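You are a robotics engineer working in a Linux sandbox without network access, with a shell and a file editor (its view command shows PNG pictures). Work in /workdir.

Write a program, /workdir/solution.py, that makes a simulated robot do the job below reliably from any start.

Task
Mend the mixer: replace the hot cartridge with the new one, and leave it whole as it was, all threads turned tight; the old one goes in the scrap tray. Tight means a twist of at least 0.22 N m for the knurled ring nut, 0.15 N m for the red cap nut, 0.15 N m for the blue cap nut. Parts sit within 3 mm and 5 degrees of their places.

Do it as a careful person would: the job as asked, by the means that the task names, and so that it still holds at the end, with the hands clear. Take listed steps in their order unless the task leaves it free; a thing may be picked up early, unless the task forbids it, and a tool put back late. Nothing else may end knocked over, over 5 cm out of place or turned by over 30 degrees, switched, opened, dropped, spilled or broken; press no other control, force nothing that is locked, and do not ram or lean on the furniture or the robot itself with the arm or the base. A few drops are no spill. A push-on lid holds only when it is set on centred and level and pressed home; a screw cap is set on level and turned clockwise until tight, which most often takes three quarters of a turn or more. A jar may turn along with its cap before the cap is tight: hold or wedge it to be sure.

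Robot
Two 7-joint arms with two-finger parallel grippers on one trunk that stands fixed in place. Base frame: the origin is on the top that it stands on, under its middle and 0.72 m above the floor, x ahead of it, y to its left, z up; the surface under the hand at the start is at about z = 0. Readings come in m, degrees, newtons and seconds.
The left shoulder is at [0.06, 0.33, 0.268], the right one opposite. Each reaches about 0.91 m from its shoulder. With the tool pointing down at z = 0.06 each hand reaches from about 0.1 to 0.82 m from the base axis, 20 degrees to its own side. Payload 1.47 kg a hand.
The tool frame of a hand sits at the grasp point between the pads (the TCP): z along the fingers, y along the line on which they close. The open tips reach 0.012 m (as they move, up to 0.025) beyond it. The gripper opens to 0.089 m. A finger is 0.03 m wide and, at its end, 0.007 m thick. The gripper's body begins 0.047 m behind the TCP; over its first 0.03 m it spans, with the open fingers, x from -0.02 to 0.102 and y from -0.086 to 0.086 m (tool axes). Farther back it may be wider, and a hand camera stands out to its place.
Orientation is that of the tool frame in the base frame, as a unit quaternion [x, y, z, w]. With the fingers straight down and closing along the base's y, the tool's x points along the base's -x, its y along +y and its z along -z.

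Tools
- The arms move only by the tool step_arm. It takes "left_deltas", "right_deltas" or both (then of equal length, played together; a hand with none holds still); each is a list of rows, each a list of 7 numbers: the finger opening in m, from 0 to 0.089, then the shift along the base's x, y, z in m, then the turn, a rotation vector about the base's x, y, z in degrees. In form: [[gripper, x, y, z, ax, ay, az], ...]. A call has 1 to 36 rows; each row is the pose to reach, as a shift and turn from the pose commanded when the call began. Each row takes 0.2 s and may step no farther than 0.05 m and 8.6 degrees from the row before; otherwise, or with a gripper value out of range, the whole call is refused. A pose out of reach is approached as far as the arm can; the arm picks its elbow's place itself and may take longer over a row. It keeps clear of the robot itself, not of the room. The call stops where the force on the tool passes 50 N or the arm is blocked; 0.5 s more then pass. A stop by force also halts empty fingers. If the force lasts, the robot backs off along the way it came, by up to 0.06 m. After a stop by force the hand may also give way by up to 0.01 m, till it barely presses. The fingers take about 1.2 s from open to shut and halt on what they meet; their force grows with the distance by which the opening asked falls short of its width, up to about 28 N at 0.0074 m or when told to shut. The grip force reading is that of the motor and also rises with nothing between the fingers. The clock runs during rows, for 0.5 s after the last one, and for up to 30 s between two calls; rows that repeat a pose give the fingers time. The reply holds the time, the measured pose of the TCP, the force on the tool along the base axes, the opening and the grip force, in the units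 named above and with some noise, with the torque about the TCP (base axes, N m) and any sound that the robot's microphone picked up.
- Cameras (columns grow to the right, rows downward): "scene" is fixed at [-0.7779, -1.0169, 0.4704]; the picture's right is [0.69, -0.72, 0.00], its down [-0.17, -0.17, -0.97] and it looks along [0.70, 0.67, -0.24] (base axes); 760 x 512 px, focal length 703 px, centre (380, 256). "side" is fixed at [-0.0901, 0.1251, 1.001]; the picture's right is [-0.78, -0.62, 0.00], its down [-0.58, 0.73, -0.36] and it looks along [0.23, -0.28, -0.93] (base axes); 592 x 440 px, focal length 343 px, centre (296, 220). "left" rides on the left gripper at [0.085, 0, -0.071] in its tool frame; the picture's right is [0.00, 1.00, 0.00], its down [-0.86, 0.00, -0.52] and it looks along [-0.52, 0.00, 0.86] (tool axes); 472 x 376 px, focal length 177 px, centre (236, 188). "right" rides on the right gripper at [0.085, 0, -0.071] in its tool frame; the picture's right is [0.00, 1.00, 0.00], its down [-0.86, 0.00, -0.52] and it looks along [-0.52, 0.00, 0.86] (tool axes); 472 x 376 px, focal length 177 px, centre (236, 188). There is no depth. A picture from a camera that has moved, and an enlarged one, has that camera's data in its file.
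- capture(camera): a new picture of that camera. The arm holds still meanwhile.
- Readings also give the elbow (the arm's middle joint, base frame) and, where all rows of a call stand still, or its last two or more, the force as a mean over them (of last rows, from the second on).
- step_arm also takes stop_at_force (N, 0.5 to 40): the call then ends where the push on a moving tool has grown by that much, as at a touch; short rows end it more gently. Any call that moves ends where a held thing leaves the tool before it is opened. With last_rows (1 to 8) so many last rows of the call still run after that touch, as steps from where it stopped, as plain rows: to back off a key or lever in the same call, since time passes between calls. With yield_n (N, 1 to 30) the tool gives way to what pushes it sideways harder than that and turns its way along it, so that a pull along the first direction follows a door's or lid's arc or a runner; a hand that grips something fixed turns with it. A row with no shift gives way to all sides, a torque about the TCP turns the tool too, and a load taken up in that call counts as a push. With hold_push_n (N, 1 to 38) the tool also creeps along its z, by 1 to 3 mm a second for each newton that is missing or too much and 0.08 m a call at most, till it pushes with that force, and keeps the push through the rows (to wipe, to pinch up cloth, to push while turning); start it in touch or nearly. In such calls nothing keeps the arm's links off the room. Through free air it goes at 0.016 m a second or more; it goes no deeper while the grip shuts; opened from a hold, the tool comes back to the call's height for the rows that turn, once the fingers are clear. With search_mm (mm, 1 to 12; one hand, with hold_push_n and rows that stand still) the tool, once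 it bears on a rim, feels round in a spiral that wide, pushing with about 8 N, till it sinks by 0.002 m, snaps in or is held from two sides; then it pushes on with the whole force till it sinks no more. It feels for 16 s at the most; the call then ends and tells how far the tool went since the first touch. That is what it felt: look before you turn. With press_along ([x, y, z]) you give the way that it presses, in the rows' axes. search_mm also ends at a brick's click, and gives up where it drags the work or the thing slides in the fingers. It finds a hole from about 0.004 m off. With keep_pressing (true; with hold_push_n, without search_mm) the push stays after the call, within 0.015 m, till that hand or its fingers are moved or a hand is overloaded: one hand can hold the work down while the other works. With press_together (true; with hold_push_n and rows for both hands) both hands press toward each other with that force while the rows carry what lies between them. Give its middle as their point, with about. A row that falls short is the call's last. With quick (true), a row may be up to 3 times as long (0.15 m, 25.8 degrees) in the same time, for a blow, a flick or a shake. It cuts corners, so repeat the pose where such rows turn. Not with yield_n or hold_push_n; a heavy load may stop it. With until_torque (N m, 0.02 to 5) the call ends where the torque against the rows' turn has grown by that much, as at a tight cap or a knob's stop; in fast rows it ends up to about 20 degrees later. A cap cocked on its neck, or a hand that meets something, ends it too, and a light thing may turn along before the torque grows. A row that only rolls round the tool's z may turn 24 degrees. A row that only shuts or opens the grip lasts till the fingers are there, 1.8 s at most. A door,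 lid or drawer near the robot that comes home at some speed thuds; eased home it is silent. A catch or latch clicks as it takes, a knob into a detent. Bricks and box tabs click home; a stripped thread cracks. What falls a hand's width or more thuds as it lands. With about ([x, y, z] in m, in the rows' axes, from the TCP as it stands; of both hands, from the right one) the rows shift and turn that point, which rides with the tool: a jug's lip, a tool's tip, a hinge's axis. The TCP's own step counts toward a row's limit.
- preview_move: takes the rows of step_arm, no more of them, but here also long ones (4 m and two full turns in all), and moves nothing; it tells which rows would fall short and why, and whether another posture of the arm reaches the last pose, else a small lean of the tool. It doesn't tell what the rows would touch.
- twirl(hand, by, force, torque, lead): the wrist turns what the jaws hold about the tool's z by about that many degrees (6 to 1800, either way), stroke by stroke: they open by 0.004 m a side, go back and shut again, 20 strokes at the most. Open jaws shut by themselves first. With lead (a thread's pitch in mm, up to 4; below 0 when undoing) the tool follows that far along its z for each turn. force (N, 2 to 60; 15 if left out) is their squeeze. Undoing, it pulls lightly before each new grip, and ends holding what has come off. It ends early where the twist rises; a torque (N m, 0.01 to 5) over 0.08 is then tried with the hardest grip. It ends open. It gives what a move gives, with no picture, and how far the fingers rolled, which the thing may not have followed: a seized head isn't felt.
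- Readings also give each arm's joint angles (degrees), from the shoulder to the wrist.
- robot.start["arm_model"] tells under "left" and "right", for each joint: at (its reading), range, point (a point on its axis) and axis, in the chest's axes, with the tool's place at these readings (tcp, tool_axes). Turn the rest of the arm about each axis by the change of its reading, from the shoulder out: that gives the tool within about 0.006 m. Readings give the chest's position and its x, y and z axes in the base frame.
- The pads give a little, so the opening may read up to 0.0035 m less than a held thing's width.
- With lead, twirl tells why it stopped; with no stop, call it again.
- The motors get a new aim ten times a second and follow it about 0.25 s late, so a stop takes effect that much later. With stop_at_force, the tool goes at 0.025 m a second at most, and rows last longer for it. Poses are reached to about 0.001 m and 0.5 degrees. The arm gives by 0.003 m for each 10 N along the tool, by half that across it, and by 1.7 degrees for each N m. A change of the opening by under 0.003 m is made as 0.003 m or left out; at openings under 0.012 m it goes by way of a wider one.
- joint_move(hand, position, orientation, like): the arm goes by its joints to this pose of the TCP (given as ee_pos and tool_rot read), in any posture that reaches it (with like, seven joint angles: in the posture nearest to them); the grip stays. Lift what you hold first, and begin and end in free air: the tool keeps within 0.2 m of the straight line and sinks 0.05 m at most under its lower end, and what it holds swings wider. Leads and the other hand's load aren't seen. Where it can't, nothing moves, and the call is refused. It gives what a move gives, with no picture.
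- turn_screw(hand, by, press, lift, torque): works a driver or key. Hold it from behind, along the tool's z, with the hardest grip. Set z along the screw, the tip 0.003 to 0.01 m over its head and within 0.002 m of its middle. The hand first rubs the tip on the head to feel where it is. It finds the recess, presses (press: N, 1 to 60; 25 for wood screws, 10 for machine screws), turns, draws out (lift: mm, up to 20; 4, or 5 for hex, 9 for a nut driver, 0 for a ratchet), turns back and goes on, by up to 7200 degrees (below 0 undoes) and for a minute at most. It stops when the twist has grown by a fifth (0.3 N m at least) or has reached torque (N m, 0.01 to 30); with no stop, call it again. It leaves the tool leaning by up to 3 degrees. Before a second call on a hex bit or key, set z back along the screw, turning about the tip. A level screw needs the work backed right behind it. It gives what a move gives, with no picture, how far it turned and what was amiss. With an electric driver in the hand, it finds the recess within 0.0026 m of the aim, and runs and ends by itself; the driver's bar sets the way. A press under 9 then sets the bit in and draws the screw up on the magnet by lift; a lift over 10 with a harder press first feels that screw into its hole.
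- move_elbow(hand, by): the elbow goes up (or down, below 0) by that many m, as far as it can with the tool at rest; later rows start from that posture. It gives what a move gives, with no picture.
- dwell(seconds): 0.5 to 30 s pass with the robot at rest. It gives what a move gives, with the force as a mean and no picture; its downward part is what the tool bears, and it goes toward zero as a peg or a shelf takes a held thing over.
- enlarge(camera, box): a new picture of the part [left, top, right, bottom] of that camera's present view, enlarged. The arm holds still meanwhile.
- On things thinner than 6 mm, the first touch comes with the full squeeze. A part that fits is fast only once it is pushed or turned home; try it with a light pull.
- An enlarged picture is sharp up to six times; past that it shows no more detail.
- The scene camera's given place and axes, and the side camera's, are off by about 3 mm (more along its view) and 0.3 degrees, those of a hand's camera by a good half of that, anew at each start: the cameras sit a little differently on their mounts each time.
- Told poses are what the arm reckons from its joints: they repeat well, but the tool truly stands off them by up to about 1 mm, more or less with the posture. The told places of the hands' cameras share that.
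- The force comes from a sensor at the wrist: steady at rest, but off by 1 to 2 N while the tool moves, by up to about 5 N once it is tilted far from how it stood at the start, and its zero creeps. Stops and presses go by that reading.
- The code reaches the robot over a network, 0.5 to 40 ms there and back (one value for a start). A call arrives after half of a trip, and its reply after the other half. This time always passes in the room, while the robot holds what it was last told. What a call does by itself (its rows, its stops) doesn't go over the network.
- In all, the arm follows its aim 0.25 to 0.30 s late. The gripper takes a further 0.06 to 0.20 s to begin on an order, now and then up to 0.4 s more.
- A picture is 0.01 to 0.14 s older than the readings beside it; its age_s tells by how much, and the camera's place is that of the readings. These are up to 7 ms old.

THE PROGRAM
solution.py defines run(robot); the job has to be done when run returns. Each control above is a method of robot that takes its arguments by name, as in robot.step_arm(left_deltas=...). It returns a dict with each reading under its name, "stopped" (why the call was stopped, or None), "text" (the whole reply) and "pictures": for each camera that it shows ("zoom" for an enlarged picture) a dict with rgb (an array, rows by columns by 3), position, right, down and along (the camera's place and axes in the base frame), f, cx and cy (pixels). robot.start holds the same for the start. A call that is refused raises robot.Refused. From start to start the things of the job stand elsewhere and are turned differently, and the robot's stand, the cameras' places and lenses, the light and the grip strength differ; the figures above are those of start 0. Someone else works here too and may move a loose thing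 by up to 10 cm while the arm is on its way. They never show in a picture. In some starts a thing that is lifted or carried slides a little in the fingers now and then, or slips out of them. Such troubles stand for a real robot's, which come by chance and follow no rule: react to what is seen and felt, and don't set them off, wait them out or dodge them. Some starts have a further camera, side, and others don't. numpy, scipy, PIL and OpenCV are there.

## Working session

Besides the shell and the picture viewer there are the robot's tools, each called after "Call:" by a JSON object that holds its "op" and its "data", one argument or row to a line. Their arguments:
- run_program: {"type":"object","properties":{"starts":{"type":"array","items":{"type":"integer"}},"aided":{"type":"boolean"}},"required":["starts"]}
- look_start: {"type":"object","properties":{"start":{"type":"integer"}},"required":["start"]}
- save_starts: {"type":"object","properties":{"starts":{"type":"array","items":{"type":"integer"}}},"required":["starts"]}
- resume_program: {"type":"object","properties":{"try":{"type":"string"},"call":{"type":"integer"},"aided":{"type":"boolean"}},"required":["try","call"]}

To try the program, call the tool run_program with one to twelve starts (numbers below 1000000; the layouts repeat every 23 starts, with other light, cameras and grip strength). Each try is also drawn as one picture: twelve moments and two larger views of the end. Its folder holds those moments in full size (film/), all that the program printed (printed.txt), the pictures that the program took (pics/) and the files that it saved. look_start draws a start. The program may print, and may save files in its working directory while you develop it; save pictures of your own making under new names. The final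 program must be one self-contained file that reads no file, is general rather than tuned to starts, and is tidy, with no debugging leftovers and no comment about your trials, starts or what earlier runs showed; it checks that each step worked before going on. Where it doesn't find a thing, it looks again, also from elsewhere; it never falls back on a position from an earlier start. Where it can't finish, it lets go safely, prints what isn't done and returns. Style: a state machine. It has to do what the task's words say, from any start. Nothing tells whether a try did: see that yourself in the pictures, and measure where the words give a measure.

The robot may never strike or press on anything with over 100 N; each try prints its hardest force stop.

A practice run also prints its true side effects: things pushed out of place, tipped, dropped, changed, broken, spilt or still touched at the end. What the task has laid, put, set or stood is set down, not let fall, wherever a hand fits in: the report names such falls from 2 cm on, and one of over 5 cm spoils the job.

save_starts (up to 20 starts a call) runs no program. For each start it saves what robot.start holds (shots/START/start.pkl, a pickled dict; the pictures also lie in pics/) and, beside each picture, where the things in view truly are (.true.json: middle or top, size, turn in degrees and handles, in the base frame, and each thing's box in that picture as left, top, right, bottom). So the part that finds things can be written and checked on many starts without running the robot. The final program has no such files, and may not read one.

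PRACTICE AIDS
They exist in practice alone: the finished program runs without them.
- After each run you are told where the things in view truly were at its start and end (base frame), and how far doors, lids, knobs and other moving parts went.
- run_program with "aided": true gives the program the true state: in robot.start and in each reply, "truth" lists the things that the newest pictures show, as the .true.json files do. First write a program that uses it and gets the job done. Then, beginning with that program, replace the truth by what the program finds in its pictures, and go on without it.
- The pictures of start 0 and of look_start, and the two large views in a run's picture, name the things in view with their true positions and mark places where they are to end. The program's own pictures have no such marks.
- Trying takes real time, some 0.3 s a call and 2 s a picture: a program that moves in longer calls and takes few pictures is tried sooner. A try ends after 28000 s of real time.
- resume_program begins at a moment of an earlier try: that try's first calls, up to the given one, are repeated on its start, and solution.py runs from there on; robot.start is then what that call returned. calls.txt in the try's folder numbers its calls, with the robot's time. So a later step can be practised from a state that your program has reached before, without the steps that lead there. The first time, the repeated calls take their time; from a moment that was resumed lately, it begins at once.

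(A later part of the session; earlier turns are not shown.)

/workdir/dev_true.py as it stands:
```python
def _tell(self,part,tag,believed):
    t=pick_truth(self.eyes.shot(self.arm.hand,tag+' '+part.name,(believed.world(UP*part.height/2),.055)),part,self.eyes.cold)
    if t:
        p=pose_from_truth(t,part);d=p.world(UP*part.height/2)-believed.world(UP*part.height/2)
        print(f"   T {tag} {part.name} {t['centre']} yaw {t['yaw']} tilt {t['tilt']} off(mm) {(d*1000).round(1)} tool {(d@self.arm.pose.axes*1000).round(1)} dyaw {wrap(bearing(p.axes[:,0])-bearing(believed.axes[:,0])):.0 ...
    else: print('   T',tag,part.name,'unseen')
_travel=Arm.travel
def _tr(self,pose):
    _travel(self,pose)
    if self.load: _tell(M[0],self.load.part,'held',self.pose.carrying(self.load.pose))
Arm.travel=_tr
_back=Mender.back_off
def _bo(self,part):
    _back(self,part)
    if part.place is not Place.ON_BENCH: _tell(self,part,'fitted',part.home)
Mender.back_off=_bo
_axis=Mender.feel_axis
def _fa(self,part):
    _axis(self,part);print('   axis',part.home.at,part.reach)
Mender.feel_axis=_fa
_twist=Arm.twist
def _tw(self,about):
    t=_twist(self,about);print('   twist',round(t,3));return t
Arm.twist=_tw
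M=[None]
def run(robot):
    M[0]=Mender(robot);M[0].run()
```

```bash
cd /workdir && ls && wc -l src/*.py && cat mk.sh && cat src/a_geometry.py src/b_model.py
```

```text
dev.py
dev2.py
dev_true.py
e1.py
e2.py
e3.py
exp_base.py
eyes_true.py
geo.py
kin.py
last.sh
lib.py
mk.sh
mont.py
off.py
ov.py
pics
pr.sh
runs
shots
sim.log
sim.py
solution.py
src
start0
summ.py
t1.py
t2.py
t3.py
top.log
topview.py
v
  128 src/a_geometry.py
  150 src/b_model.py
  306 src/c_arm.py
  163 src/d_parts.py
  498 src/g_mender.py
 1245 total
#!/bin/bash
# mk.sh true|eyes|final [extra files]
cd /workdir; m=$1; shift
case $m in
 true) cat src/[a-d]_*.py eyes_true.py src/g_mender.py dev2.py dev_true.py "$@";;
 eyes) cat src/[a-g]_*.py dev2.py "$@";;
 final) cat src/[a-g]_*.py;;
esac > solution.py
"""Mend the mixer: swap the hot cartridge and put every part back as it was.

The program is a state machine (class Mender, at the end). Under it lie, in this order: geometry,
a model of the arms and of the bench to plan clear moves with, the arm's moves, and vision.
Lengths are in m, angles in degrees, forces in N; places are in the robot's base frame.
"""
import enum
from dataclasses import dataclass, replace

import cv2
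import numpy as np
from scipy.spatial.transform import Rotation

# ---------------------------------------------------------------------------------- geometry

UP = np.array([0.0, 0.0, 1.0])


def vec(*parts):
    return np.hstack(parts).astype(float)


def length(v):
    return np.linalg.norm(v, axis=-1)


def unit(v):
    return v / length(v)[..., None]


def heading(yaw):
    """The level unit vector at this angle from the base's x."""
    return vec(np.cos(np.radians(yaw)), np.sin(np.radians(yaw)), 0)


def bearing(v):
    return np.degrees(np.arctan2(v[..., 1], v[..., 0]))


def wrap(angle):
    return (angle + 180.0) % 360.0 - 180.0


def turn(rotation_vector):
    return Rotation.from_rotvec(rotation_vector, degrees=True).as_matrix()


def turn_between(start, end):
    """The rotation vector that takes one orientation to another."""
    return Rotation.from_matrix(end @ np.swapaxes(start, -1, -2)).as_rotvec(degrees=True)


def attitude(yaw, tilt=0.0):
    """Fingers down, the camera's side toward yaw, and the hand leaning to that side by tilt."""
    return turn(UP * yaw) @ np.diag([1.0, -1.0, -1.0]) @ turn(vec(0, -tilt, 0))


@dataclass(frozen=True)
class Pose:
    at: np.ndarray
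    axes: np.ndarray

    def moved(self, shift):
        return Pose(self.at + shift, self.axes)

    def raised(self, height):
        return self.moved(UP * height)

    def turned(self, rotation_vector, about):
        rotation = turn(rotation_vector)
        return Pose(about + rotation @ (self.at - about), rotation @ self.axes)

    def toward(self, other, share):
        rotation = turn(turn_between(self.axes, other.axes) * share)
        return Pose(self.at + (other.at - self.at) * share, rotation @ self.axes)

    def apart(self, other):
        """How far off another pose is, with a degree counted as a millimetre."""
        return np.hypot(length(other.at - self.at), length(turn_between(self.axes, other.axes)) / 1000)

    def world(self, local):
        return self.at + local @ self.axes.T

    def local(self, world):
        return (world - self.at) @ self.axes

    def carrying(self, other):
        """The pose of something that has the other pose in this frame."""
        return Pose(self.world(other.at), self.axes @ other.axes)

    def inverse(self):
        return Pose(-self.at @ self.axes, self.axes.T)


class Cylinder:
    def __init__(self, start, end, radius):
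        self.middle, self.axis = (start + end) / 2, unit(end - start)
        self.half, self.radius = length(end - start) / 2, radius

    def distance(self, points):
        offset = points - self.middle
        along = offset @ self.axis
        side = length(offset - along[..., None] * self.axis) - self.radius
        end = np.abs(along) - self.half
        outside = np.hypot(np.maximum(side, 0), np.maximum(end, 0))
        return outside + np.minimum(np.maximum(side, end), 0)


class Block:
    """A convex solid, given by a point on each face and that face's outward direction."""

    def __init__(self, faces):
        self.normals = unit(np.array([normal for _, normal in faces], float))
        self.levels = np.sum(self.normals * np.array([point for point, _ in faces]), axis=1)

    def distance(self, points):
        return np.max(points @ self.normals.T - self.levels, axis=-1)


def box(middle, size, yaw=0.0):
    return Block([(middle + sign * axis * extent / 2, sign * axis)
                  for axis, extent in zip(turn(UP * yaw).T, size) for sign in (-1, 1)])


def post(place, radius, top):
    return Cylinder(vec(place[:2], -0.05), vec(place[:2], top), radius)


# ---------------------------------------------------------------------------- the robot's body

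SIDE = {"left": -1, "right": 1}
LINK_OFFSETS = np.array([[0, 0, 0], [0, 0, 0], [0, 0, .293], [.0525, 0, 0], [-.0775, 0, .3425],
                         [0, 0, 0], [-.076, 0, .097]])
FLANGE_TO_TCP, FINGER_WIDTH = 0.15, 0.03
CAMERA_MOUNT = vec(.085, 0, -.071)
JOINT_LOW = np.array([-167, -108, -167, 8, -167, -87, -167.0])
JOINT_HIGH = np.array([167, 110, 167, 173, 167, 170, 167.0])
LINK_BALLS = {  # joint: balls (x, y, z, radius) that cover the link which it turns, on the right arm
    0: [(0, 0, -.06, .05), (0, 0, 0, .054)],
    1: [(0, .07, 0, .05), (0, .07, .07, .05), (0, .03, .13, .05), (0, 0, .18, .048)],
    2: [(0, -.015, -.06, .048), (0, -.05, -.02, .048), (.0525, -.065, 0, .048)],
    3: [(0, 0, 0, .048), (-.06, 0, .015, .048), (-.0775, 0, .07, .046), (-.0775, 0, .13, .044),
        (-.0775, 0, .19, .042)],
    4: [(0, -.025, -.11, .042), (0, -.065, -.06, .038), (0, -.065, 0, .04), (0, 0, 0, .042)],
    5: [(-.038, 0, 0, .042), (-.076, 0, -.02, .042), (-.076, 0, .03, .042), (-.076, 0, .075, .04)],
}
POLE = [Cylinder(vec(0, 0, .05), vec(-.2, 0, .77), .027), box(vec(-.17, 0, .82), (.2, .16, .2))]
FEET = [post(vec(0, 0), .052, .06), box(vec(-.018, 0, .098), (.186, .052, .022)),
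        post(vec(.06, .33), .064, .012), post(vec(.06, -.33), .064, .012)]


def shoulder(hand):
    return vec(.06, -.33 * SIDE[hand], .268)


def column(hand):
    return post(shoulder(hand), .046, .2)


def link_frames(hand, postures):
    """For each joint and then the tool: its places and axes in these postures."""
    angles = np.radians(np.atleast_2d(postures))
    at = np.tile(shoulder(hand), (len(angles), 1))
    axes = np.tile(np.eye(3), (len(angles), 1, 1))
    frames = []
    for joint, offset in enumerate(LINK_OFFSETS):
        at = at + axes @ offset
        axes = axes @ Rotation.from_rotvec(angles[:, [joint]] * joint_axis(hand, joint)).as_matrix()
        frames.append((at, axes))
    return frames + [(at + axes @ (UP * FLANGE_TO_TCP), axes @ np.diag([-1.0, -1.0, 1.0]))]


def joint_axis(hand, joint):
    return vec(0, 1, 0) if joint % 2 else UP * SIDE[hand]


def tool_pose(hand, posture):
    at, axes = link_frames(hand, posture)[-1]
    return Pose(at[0], axes[0])


def solve_postures(hand, poses, seeds=None):
    """Elbow-up joint angles for each of the poses, and which of the poses they do reach."""
    goal_at, goal_axes = np.array([p.at for p in poses]), np.array([p.axes for p in poses])
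    if seeds is None:
        way = bearing(goal_at - goal_axes[:, :, 2] * .25 - shoulder(hand))
        seeds = np.tile([0, 5, 0, 110, 0, 65, 0.0], (len(poses), 1))
        seeds[:, 0] = SIDE[hand] * way
        seeds[:, 6] = SIDE[hand] * wrap(way - bearing(goal_axes[:, :, 1]) - 90)
    postures = np.clip(seeds * np.ones((len(poses), 1)), JOINT_LOW, JOINT_HIGH)
    ease = np.tile([1, 1, .15, 1, 1, 1, 1], (len(poses), 1))
    for _ in range(40):
        frames = link_frames(hand, postures)
        at, axes = frames[-1]
        miss = np.hstack([goal_at - at, .3 * np.radians(turn_between(axes, goal_axes))])
        jacobian = np.empty((len(poses), 6, 7))
        for joint, (origin, frame) in enumerate(frames[:7]):
            axis = frame @ joint_axis(hand, joint)
            jacobian[:, :, joint] = np.hstack([np.cross(axis, at - origin), .3 * axis])
        jacobian *= ease[:, None, :]
        normal = jacobian @ jacobian.transpose(0, 2, 1) + 2e-5 * np.eye(6)
        step = (jacobian.transpose(0, 2, 1) @ np.linalg.solve(normal, miss[..., None]))[..., 0]
        step = np.degrees(step * ease)
        wanted = postures + step / np.maximum(1, np.abs(step).max(axis=1, keepdims=True) / 15)
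        postures = np.clip(wanted, JOINT_LOW, JOINT_HIGH)
        ease[wanted != postures] *= .5
    return postures, length(miss) < 2e-4


def tip_reach(opening):
    """How far the finger tips stand out beyond the TCP."""
    return np.sqrt(.055 ** 2 - (opening / 2 - .009) ** 2) - .030


def grip_pose(point, yaw, tilt, width, shift=0.0):
    """The pose in which the edge of the finger tips, shift from its middle, lies at the point."""
    axes = attitude(yaw, tilt)
    return Pose(point - axes @ vec(shift, 0, tip_reach(width)), axes)


def view_pose(point, yaw, slant, distance):
    """A pose from which the hand's camera sees a point from the side of yaw, slant off the upright."""
    axes = attitude(yaw, max(0, slant - 30))
    camera = point + distance * (heading(yaw) * np.sin(np.radians(slant)) + UP * np.cos(np.radians(slant)))
    return Pose(camera - axes @ CAMERA_MOUNT, axes)


def finger_balls(opening):
    tip, half = tip_reach(opening), opening / 2
    balls = []
    for side in (-1, 1):
        for x in np.linspace(-.0125, .0125, 5):
            balls += [(x, side * (half + .0035), tip - back, .0035) for back in (.0035, .009)]
        for x in (-.01, 0, .01):
            balls += [(x, side * (half + .007), tip - back, .007) for back in (.017, .028, .04)]
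    return np.array(balls)


def palm_balls(opening):
    tip, half = tip_reach(opening), opening / 2
    knuckle = vec(0, half + .036, tip - .075)
    balls = [(.091, 0, -.085, .019), (.072, 0, -.1, .013), (.05, 0, -.118, .013)]
    balls += [(-.045, y, z, .014) for y in (-.012, .012) for z in (-.09, -.11)]
    for side in (-1, 1):
        for start in (vec(0, half + .016, tip - .045), vec(0, .035, -.09)):
            balls += [vec(point * (1, side, 1), .011) for point in np.linspace(start, knuckle, 4)]
        for z, thick, wide in ((-.06, .016, .038), (-.085, .018, .037), (-.11, .021, .034), (-.137, .023, .03)):
            balls += [(x * thick, side * y * wide, z, .014) for x, y in ((1, .3), (.6, 1), (-.6, 1), (-1, .3))]
    return np.array(balls)


def placed(balls, at, axes):
    """Balls that ride on a frame, for each of that frame's places."""
    centres = at[:, None, :] + balls[:, :3] @ axes.transpose(0, 2, 1)
    return np.concatenate([centres, np.broadcast_to(balls[:, 3:], centres.shape[:2] + (1,))], axis=2)


def arm_balls(hand, frames, joints):
    mirror = vec(1, SIDE[hand], 1, 1)
    return np.concatenate([placed(np.array(LINK_BALLS[j]) * mirror, *frames[j]) for j in joints], axis=1)


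class Balls:
    def __init__(self, balls):
        self.balls = balls

    def distance(self, points):
        centres = self.balls[:, :3]
        square = np.sum(points ** 2, -1)[..., None] - 2 * points @ centres.T + np.sum(centres ** 2, -1)
        return np.min(np.sqrt(np.maximum(square, 0)) - self.balls[:, 3], axis=-1)


def gap(balls, solids):
    """The least distance between any of the balls and any of the solids, for each set of balls."""
    gaps = [np.min(solid.distance(balls[..., :3]) - balls[..., 3], axis=-1) for solid in solids]
    return np.min(gaps + [np.ones(balls.shape[:-2])], axis=0)
```

```bash
cd /workdir && cat src/c_arm.py src/d_parts.py
```

```text
# ------------------------------------------------------------------------------ the arms' moves

WIDE_OPEN = 0.089
MAX_ROWS = 36
ROW_TURN = 8.4
FINGER_ROOM, PALM_ROOM, LINK_ROOM, BODY_ROOM = .001, .005, .02, .021
TRAVEL_ROOM, AMPLE_SLACK = .018, .012
JOINT_PLAY = 1.0
MOST_PUSH, SIDE_GIVE = 36.0, .00025     # N; m for each N


class Setback(Exception):
    """A step has not gone as it should."""


class Declined(Setback):
    """The robot has refused a call."""


class Slipped(Setback):
    """What the hand held has left it."""


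@dataclass(frozen=True)
class Load:
    part: "Part"
    pose: Pose      # of the part, in the tool's frame
    width: float    # where the fingers hold it


class Rig:
    """The robot, its newest readings, and the solids that stand in its way, by name."""

    def __init__(self, robot):
        self.robot, self.reading = robot, robot.start
        self.solids = {"table": [Block([(vec(0, 0, 0), UP)])], "robot's feet": FEET}
        self.arms = {hand: Arm(self, hand) for hand in SIDE}
        self.dice = np.random.default_rng(0)

    def call(self, control, **arguments):
        try:
            return getattr(self.robot, control)(**arguments)
        except self.robot.Refused as refusal:
            raise Declined(f"{control} was refused: {refusal}") from refusal

    def move(self, control, **arguments):
        self.reading = self.call(control, **arguments)
        return self.reading["stopped"]


class Arm:
    def __init__(self, rig, hand):
        self.rig, self.hand = rig, hand
        self.grip = WIDE_OPEN
        self.load = None
        self.aim = self.pose    # the pose last commanded, from which rows count

    def read(self, name):
        return np.array(self.rig.reading[f"{self.hand}_{name}"], float)

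    @property
    def pose(self):
        return Pose(self.read("ee_pos"), Rotation.from_quat(self.read("tool_rot")).as_matrix())

    @property
    def posture(self):
        return self.read("joint angles")

    @property
    def opening(self):
        return float(np.clip(self.read("opening"), 0, WIDE_OPEN))

    @property
    def force(self):
        return self.read("ft_force")

    @property
    def other(self):
        return self.rig.arms["left" if self.hand == "right" else "right"]

    def twist(self, about):
        """The torque on the tool about the upright line through a point."""
        return self.read("moment")[2] + np.cross(self.pose.at - about, self.force)[2]

    def balls(self):
        frames = link_frames(self.hand, self.posture)
        tool = np.vstack([finger_balls(self.opening), palm_balls(self.opening)])
        return np.vstack([arm_balls(self.hand, frames, LINK_BALLS)[0], placed(tool, *frames[-1])[0][::3]])

    # Planning

    def slack(self, postures, opening, ignore=(), room=0.0):
        """How much more room than it needs the arm has in each posture: below 0 it is too near."""
        frames = link_frames(self.hand, postures)
        tips = finger_balls(opening)
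        if self.load and room:
            tips = np.vstack([tips, self.load.part.balls(self.load.pose)])
        fingers, palm = placed(tips, *frames[-1]), placed(palm_balls(opening), *frames[-1])
        links = arm_balls(self.hand, frames, (2, 3, 4, 5))
        whole = np.concatenate([fingers[:, ::3], palm, links], axis=1)
        things = [s for name, solids in self.rig.solids.items() if name not in ignore for s in solids]
        body = POLE + [column("left"), column("right"), Balls(self.other.balls())]
        own = arm_balls(self.hand, frames, (0, 1))
        outer = np.concatenate([palm, links[:, -8:]], axis=1)
        folded = length(outer[:, :, None, :3] - own[:, None, :, :3]) - outer[:, :, None, 3] - own[:, None, :, 3]
        return np.min([gap(fingers, things) - max(FINGER_ROOM, room), gap(palm, things) - max(PALM_ROOM, room),
                       gap(links, things) - LINK_ROOM, gap(whole, body) - BODY_ROOM - room / 2,
                       folded.min(axis=(1, 2)) - BODY_ROOM], axis=0)

    def slack_along(self, ways, opening, ignore=(), room=0.0):
        """The least slack on each of several ways (lists of poses), and the posture at each one's start.

        Joints need some play too, a degree of which counts as a millimetre.
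        """
        postures, reached = solve_postures(self.hand, [pose for way in ways for pose in way])
        play = np.minimum(postures - JOINT_LOW, JOINT_HIGH - postures).min(axis=1)
        slack = np.where(reached, (play - JOINT_PLAY) / 1000, -1).reshape(len(ways), -1)
        postures = postures.reshape(len(ways), -1, 7)
        for step in range(slack.shape[1]):
            left = slack.min(axis=1) >= 0
            if left.any():
                slack[left, step] = np.minimum(slack[left, step],
                                               self.slack(postures[left, step], opening, ignore, room))
        return slack.min(axis=1), postures[:, 0]

    def easiest(self, ways, opening, room=0.0, costs=0.0):
        """The number of the way that has ample room and is quickest to get to, or None."""
        slack, postures = self.slack_along(ways, opening, room=room)
        effort = length(postures - self.posture) / 30000 + costs
        merit = np.where(slack >= 0, np.minimum(slack, AMPLE_SLACK) - effort, -np.inf)
        return int(np.argmax(merit)) if slack.max() >= 0 else None

    def route(self, goal):
        """Postures that lead to the goal with the whole arm and its load clear of everything."""
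        start = self.posture
        least = min(0, *self.slack(np.array([start, goal]), self.opening, room=TRAVEL_ROOM)) - .002

        def clear(a, b):
            steps = np.linspace(a, b, int(np.abs(a - b).max() / 2.5) + 2)
            return self.slack(steps, self.opening, room=TRAVEL_ROOM).min() >= least

        if clear(start, goal):
            return [goal]
        from_start, from_goal = [], []
        for spread in (8, 14, 20, 30, 45):
            shares = self.rig.dice.uniform(0, 1, (150, 1))
            vias = start + (goal - start) * shares + self.rig.dice.normal(0, spread, (150, 7))
            vias = np.clip(vias, JOINT_LOW, JOINT_HIGH)
            vias = vias[self.slack(vias, self.opening, room=2 * TRAVEL_ROOM) >= 0]
            for via in sorted(vias, key=lambda v: length(v - start) + length(v - goal))[:15]:
                out, back = clear(start, via), clear(via, goal)
                if out and back:
                    return [via, goal]
                for other in (from_goal if out else from_start if back else [])[-4:]:
                    if clear(via, other):
                        return [via, other, goal] if out else [other, via, goal]
                if out or back:
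                    (from_start if out else from_goal).append(via)
        raise Setback(f"the {self.hand} arm finds no clear way")

    def legs(self, start, end):
        """The way between two postures, cut into legs along which the tool goes nearly straight."""
        track = link_frames(self.hand, np.linspace(start, end, 13))[-1][0]
        bow = length(track - np.linspace(track[0], track[-1], 13)).max()
        sag = min(track[0, 2], track[-1, 2]) - track[:, 2].min()
        if bow < .12 and sag < .025 and np.abs(end - start).max() < 150:
            return [end]
        middle = (start + end) / 2
        return self.legs(start, middle) + self.legs(middle, end)

    # Moving

    def move(self, control, **arguments):
        stopped = self.rig.move(control, **arguments)
        if self.load and ("left the tool" in (stopped or "") or not self.holds(self.load.width)):
            self.aim = self.pose
            raise Slipped(f"the {self.load.part.name} slipped from the fingers")
        return stopped

    def holds(self, width):
        return width - min(.0045, width / 2) < self.opening < width + .003

    def take_posture(self, goal):
        """Goes through free air to a posture, or at least to the pose that the tool has in it."""
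        for _ in range(6):
            way = []
            for via in self.route(goal):
                way += self.legs(way[-1] if way else self.posture, via)
            while way:
                posture = way.pop(0)
                if not self.swing(posture):
                    if np.abs(posture - self.posture).max() > 40:
                        way[:0] = [(self.posture + posture) / 2, posture]
                        continue
                    self.trace(posture)
                if way and np.abs(posture - self.posture).max() > 20:
                    break
            else:
                return
        raise Setback(f"the {self.hand} arm does not get through")

    def swing(self, posture):
        """Moves the joints straight to a posture. Near its own body the robot declines to."""
        pose = tool_pose(self.hand, posture)
        try:
            stopped = self.move("joint_move", hand=self.hand, position=pose.at.tolist(), like=posture.tolist(),
                                orientation=Rotation.from_matrix(pose.axes).as_quat().tolist())
        except Declined:
            return False
        self.aim = self.pose if stopped else pose
        if stopped:
            raise Setback(stopped)
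        return True

    def trace(self, posture):
        """Takes the tool along the way that it would go if the joints went straight to a posture."""
        poses = [self.aim]
        for step in np.linspace(self.posture, posture, 4)[1:]:
            poses += self.line(poses[-1], tool_pose(self.hand, step), .035)
        stopped = self.play([(pose, self.grip) for pose in poses[1:]])
        if stopped:
            raise Setback(stopped)

    def travel(self, pose):
        """Goes through free air to a pose."""
        postures, reached = solve_postures(self.hand, [pose])
        if not reached[0]:
            raise Setback(f"the {self.hand} arm does not reach there")
        self.take_posture(postures[0])

    def rows(self, steps, about=None):
        """The rows of step_arm for steps of (pose, opening)."""
        start = self.aim
        point = start.local(start.at if about is None else about)
        return [vec(opening, pose.world(point) - start.world(point), turn_between(start.axes, pose.axes)).tolist()
                for pose, opening in steps]

    def play(self, steps, about=None, **options):
        """Runs through the steps in one call. Tells why it stopped, or None."""
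        options[f"{self.hand}_deltas"] = self.rows(steps, about)
        if about is not None:
            options["about"] = (about - self.aim.at).tolist()
        track = [self.aim] + [pose for pose, _ in steps]
        stopped = self.move("step_arm", **options)
        self.aim, self.grip = steps[-1]
        if stopped and "row's line" in stopped:
            track = [a.toward(b, share) for a, b in zip(track, track[1:]) for share in np.linspace(0, 1, 11)]
            self.aim = min(track, key=self.pose.apart)
        elif stopped or "hold_push_n" in options or self.pose.apart(self.aim) > .012 and length(self.force) < 5:
            self.aim = self.pose
        return stopped

    def line(self, start, end, stride):
        count = max(length(end.at - start.at) / stride, length(turn_between(start.axes, end.axes)) / ROW_TURN)
        count = max(1, int(np.ceil(count)))
        return [start.toward(end, (k + 1) / count) for k in range(count)]

    def glide(self, pose, stride=.025, **options):
        """Goes straight to a pose, stride a row. Tells why it stopped, or None."""
        poses = self.line(self.aim, pose, stride)
        for first in range(0, len(poses), MAX_ROWS):
            stopped = self.play([(p, self.grip) for p in poses[first:first + MAX_ROWS]], **options)
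            if stopped:
                return stopped
        return None

    def go(self, pose, stride=.025):
        """Goes straight to a pose, with nothing expected in the way."""
        if self.glide(pose, stride) or self.pose.apart(pose) > .004:
            raise Setback(f"the {self.hand} hand did not get where it was sent")

    def feel_toward(self, pose, force=4):
        """Creeps toward a pose until the hand bears on something. Tells how far short of it that is."""
        stops = []
        while len(stops) < 6 and self.glide(pose, .004, stop_at_force=force):
            stops.append(self.pose.at)
            if len(stops) > 1 and length(stops[-1] - stops[-2]) < .001:
                break
        return length(pose.at - self.pose.at)

    def work(self, step, done):
        """Works something tight along step by step, giving way to what pushes the hand aside.

        Goes on until done(gain of the last step, push) or the greatest push. Tells whether it is done.
        """
        way, rest, finished = unit(step), self.force, False
        for _ in range(24):
            before = self.pose.at
            force = self.force - rest
            self.play([(self.aim.moved(step + (force - way * (force @ way)) * SIDE_GIVE), self.grip)] * 3)
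            push = (rest - self.force) @ way
            finished = done((self.pose.at - before) @ way, push)
            if finished or push > MOST_PUSH:
                break
        self.play([(self.pose, self.grip)] * 2)
        return finished

        self.grip = opening
        self.move("step_arm", **{f"{self.hand}_deltas": [[opening, 0, 0, 0, 0, 0, 0]]})

    def let_go(self, opening):
        self.load = None
        self.set_grip(opening)


# ------------------------------------------------------------------------ the mixer and its parts


class Place(enum.Enum):
    SCREWED = "screwed on the valve"
    ON_VALVE = "on the valve"
    IN_HAND = "in the hand"
    ON_BENCH = "on the bench"
    IN_TRAY = "in the scrap tray"
    LOST = "lost from sight"


@dataclass(frozen=True)
class Reach:
    """How a hand gets at a part on a valve: leaning by tilt, from any side between two yaws."""
    tilt: float
    low: float
    high: float

    @property
    def middle(self):
        return (self.low + self.high) / 2


@dataclass(frozen=True)
class Pick:
    """How a hand takes a part from the bench."""
    grip: Pose              # of the tool, in the part's frame
    back: np.ndarray        # the way back from it
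    fit_for_valve: bool


@dataclass(eq=False)
class Part:
    """A round part. Its own frame lies in the middle of its foot, with z along its axis."""
    name: str
    radius: float
    height: float
    seat: float             # the height of its foot when it is in place on the valve
    hold: float             # how far above its foot the fingers end when they hold it
    width: float            # its width there
    tight: float = 0.0      # the twist that its thread needs, in N m
    rod: float = 0.0        # how far a rod stands out from its axis, along its x
    over: float = 0.0       # the height that its foot must pass to come off the valve
    leeway: float = .008    # stopped higher than this over its seat, it has caught on an edge
    place: Place = Place.ON_VALVE
    pose: Pose = None       # where it was last seen or put
    home: Pose = None       # where it sits in the whole mixer
    reach: Reach = None
    undone: float = 0.0     # how far it has been turned to come off its thread

    @property
    def loose(self):
        """Its pose when it lies on the valve without being screwed down."""
        return self.home.raised(THREAD_LENGTH if self.tight else 0)

    @property
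    def lifted(self):
        """Its pose when it hangs just clear of the valve."""
        return self.home.raised(self.over + TRAVEL_ROOM - self.seat)

    @property
    def gape(self):
        """The opening with which the fingers pass round it."""
        return 2 * self.radius + .014

    @property
    def ease(self):
        """The opening with which they just clear it where they hold it."""
        return self.width + .009

    def grip(self, yaw, tilt):
        """The tool's pose in the part's frame."""
        return grip_pose(UP * (self.hold + FINGER_WIDTH / 2 * np.sin(np.radians(tilt))), yaw, tilt, self.width)

    def balls(self, pose):
        inset = min(self.radius, self.height / 2)
        count = int(np.ceil((self.height - 2 * inset) / self.radius)) + 1
        balls = [(0, 0, z, self.radius + .002) for z in np.linspace(inset, self.height - inset, count)]
        balls += [(x, 0, self.height / 2, .005) for x in np.arange(self.rod, self.radius, -.008)]
        balls = np.array(balls)
        return np.column_stack([pose.world(balls[:, :3]), balls[:, 3]])

    def solids(self, pose):
        body = self.height if self.width == 2 * self.radius else CARTRIDGE_BODY
        solids = [Cylinder(pose.at, pose.world(UP * body), self.radius),
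                  Cylinder(pose.at, pose.world(UP * self.height), self.width / 2)]
        if self.rod:
            solids.append(Cylinder(*pose.world(np.array([[0, 0, .009], [self.rod, 0, .009]])), .0035))
        return solids


def standing(foot, yaw=0.0):
    return Pose(foot, turn(UP * yaw))


def laid(part, floor, side, yaw, lean):
    """A part that leans over a point on a floor, with its top toward yaw and one side of it up."""
    axes = turn(UP * yaw) @ turn(vec(0, lean, 0)) @ turn(UP * (180 - bearing(side)))
    foot = floor - heading(yaw) * part.height * .6 * np.sin(np.radians(lean))
    return Pose(foot + UP * part.radius * np.sin(np.radians(lean)), axes)


def make_parts():
    return (Part("red cap nut", .012, .016, .098, .002, .024, over=STEM_TOP, tight=.15, leeway=.003, place=Place.SCREWED),
            Part("lever", .014, .018, .080, .003, .028, over=STEM_TOP, rod=.058),
            Part("shroud", .023, .036, .044, .011, .046, over=STEM_TOP),
            Part("ring nut", .019, .026, .045, .004, .038, over=STEM_TOP, tight=.22, place=Place.SCREWED),
            Part("old cartridge", .01, .078, .030, .0485, .008, over=NECK_TOP),
            Part("new cartridge", .01, .078, .030, .0485, .008, over=NECK_TOP, leeway=.0255, place=Place.ON_BENCH))


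THREAD_LENGTH, CARTRIDGE_BODY = .004, .037
VALVE_SPACING = .15
CAP_TOP, STEM_TOP, NECK_TOP, FLANGE_TOP, PLATE_TOP = .114, .108, .059, .044, .008


def mixer_solids(mixer):
    """The fixed bulk of the mixer. Its frame lies under the hot valve, with -y toward the cold one."""
    middle, cold = -VALVE_SPACING / 2, mixer.world(vec(0, -VALVE_SPACING, 0))
    spout = mixer.world(np.array([[0, 0, .028], [.13, 0, .028], [.168, -.04, .028], [.168, -.1, .028],
                                  [.14, -.128, .028], [.088, -.128, .028]]) + vec(0, middle, 0))
    return [box(mixer.world(vec(0, middle, 0)), (.134, .274, 2 * PLATE_TOP), bearing(mixer.axes[:, 0])),
            post(mixer.at, .024, FLANGE_TOP), post(cold, .024, .08), post(cold, .0145, CAP_TOP),
            Cylinder(cold + UP * .089, cold + mixer.axes @ vec(-.058, 0, .089), .004),
            Cylinder(mixer.at + UP * .028, cold + UP * .028, .012),
            Cylinder(spout[0], spout[0] + mixer.axes[:, 0] * .055, .015),
            *(Cylinder(a, b, .011) for a, b in zip(spout, spout[1:]))]


def neck_solid(mixer):
    return post(mixer.at, .015, NECK_TOP)


TRAY_SIZE, TRAY_FLOOR = vec(.10, .13, .03), .004


def tray_solids(tray):
    """The tray's floor and walls. Its frame lies under its middle, with y along its length."""
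    yaw, (wide, long, high) = bearing(tray.axes[:, 0]), TRAY_SIZE
    return [box(tray.at, (wide, long, 2 * TRAY_FLOOR), yaw),
            *(box(tray.world(vec(side * wide / 2, 0, 0)), (.008, long, 2 * high), yaw) for side in (-1, 1)),
            *(box(tray.world(vec(0, side * long / 2, 0)), (wide, .008, 2 * high), yaw) for side in (-1, 1))]


def bench_limits(mixer):
    """Bounds that keep the arms over the bench and off the walls round it."""
    middle = mixer.world(vec(0, -VALVE_SPACING / 2, 0))
    return [Block([(middle + mixer.axes @ edge, -(mixer.axes @ edge))])
            for edge in (vec(.545, 0, 0), vec(0, .71, 0), vec(0, -.8, 0))]


LEAFLET_WIDTH, LEAFLET_DEPTH, LEAFLET_HEIGHT = .42, .193, .265


def leaflet_solid(foot, spare=.008):
    """The leaflet's stand. The frame lies in the middle of its lower edge, with x toward its back."""
    side, top = LEAFLET_WIDTH / 2 + spare, LEAFLET_HEIGHT + spare
    faces = [(vec(-spare, 0, 0), vec(-LEAFLET_HEIGHT, 0, .18)), (vec(LEAFLET_DEPTH + spare, 0, 0), vec(1, 0, 0)),
             (vec(0, side, 0), vec(0, 1, 0)), (vec(0, -side, 0), vec(0, -1, 0)), (UP * top, UP)]
    return Block([(foot.world(point), foot.axes @ normal) for point, normal in faces])
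```

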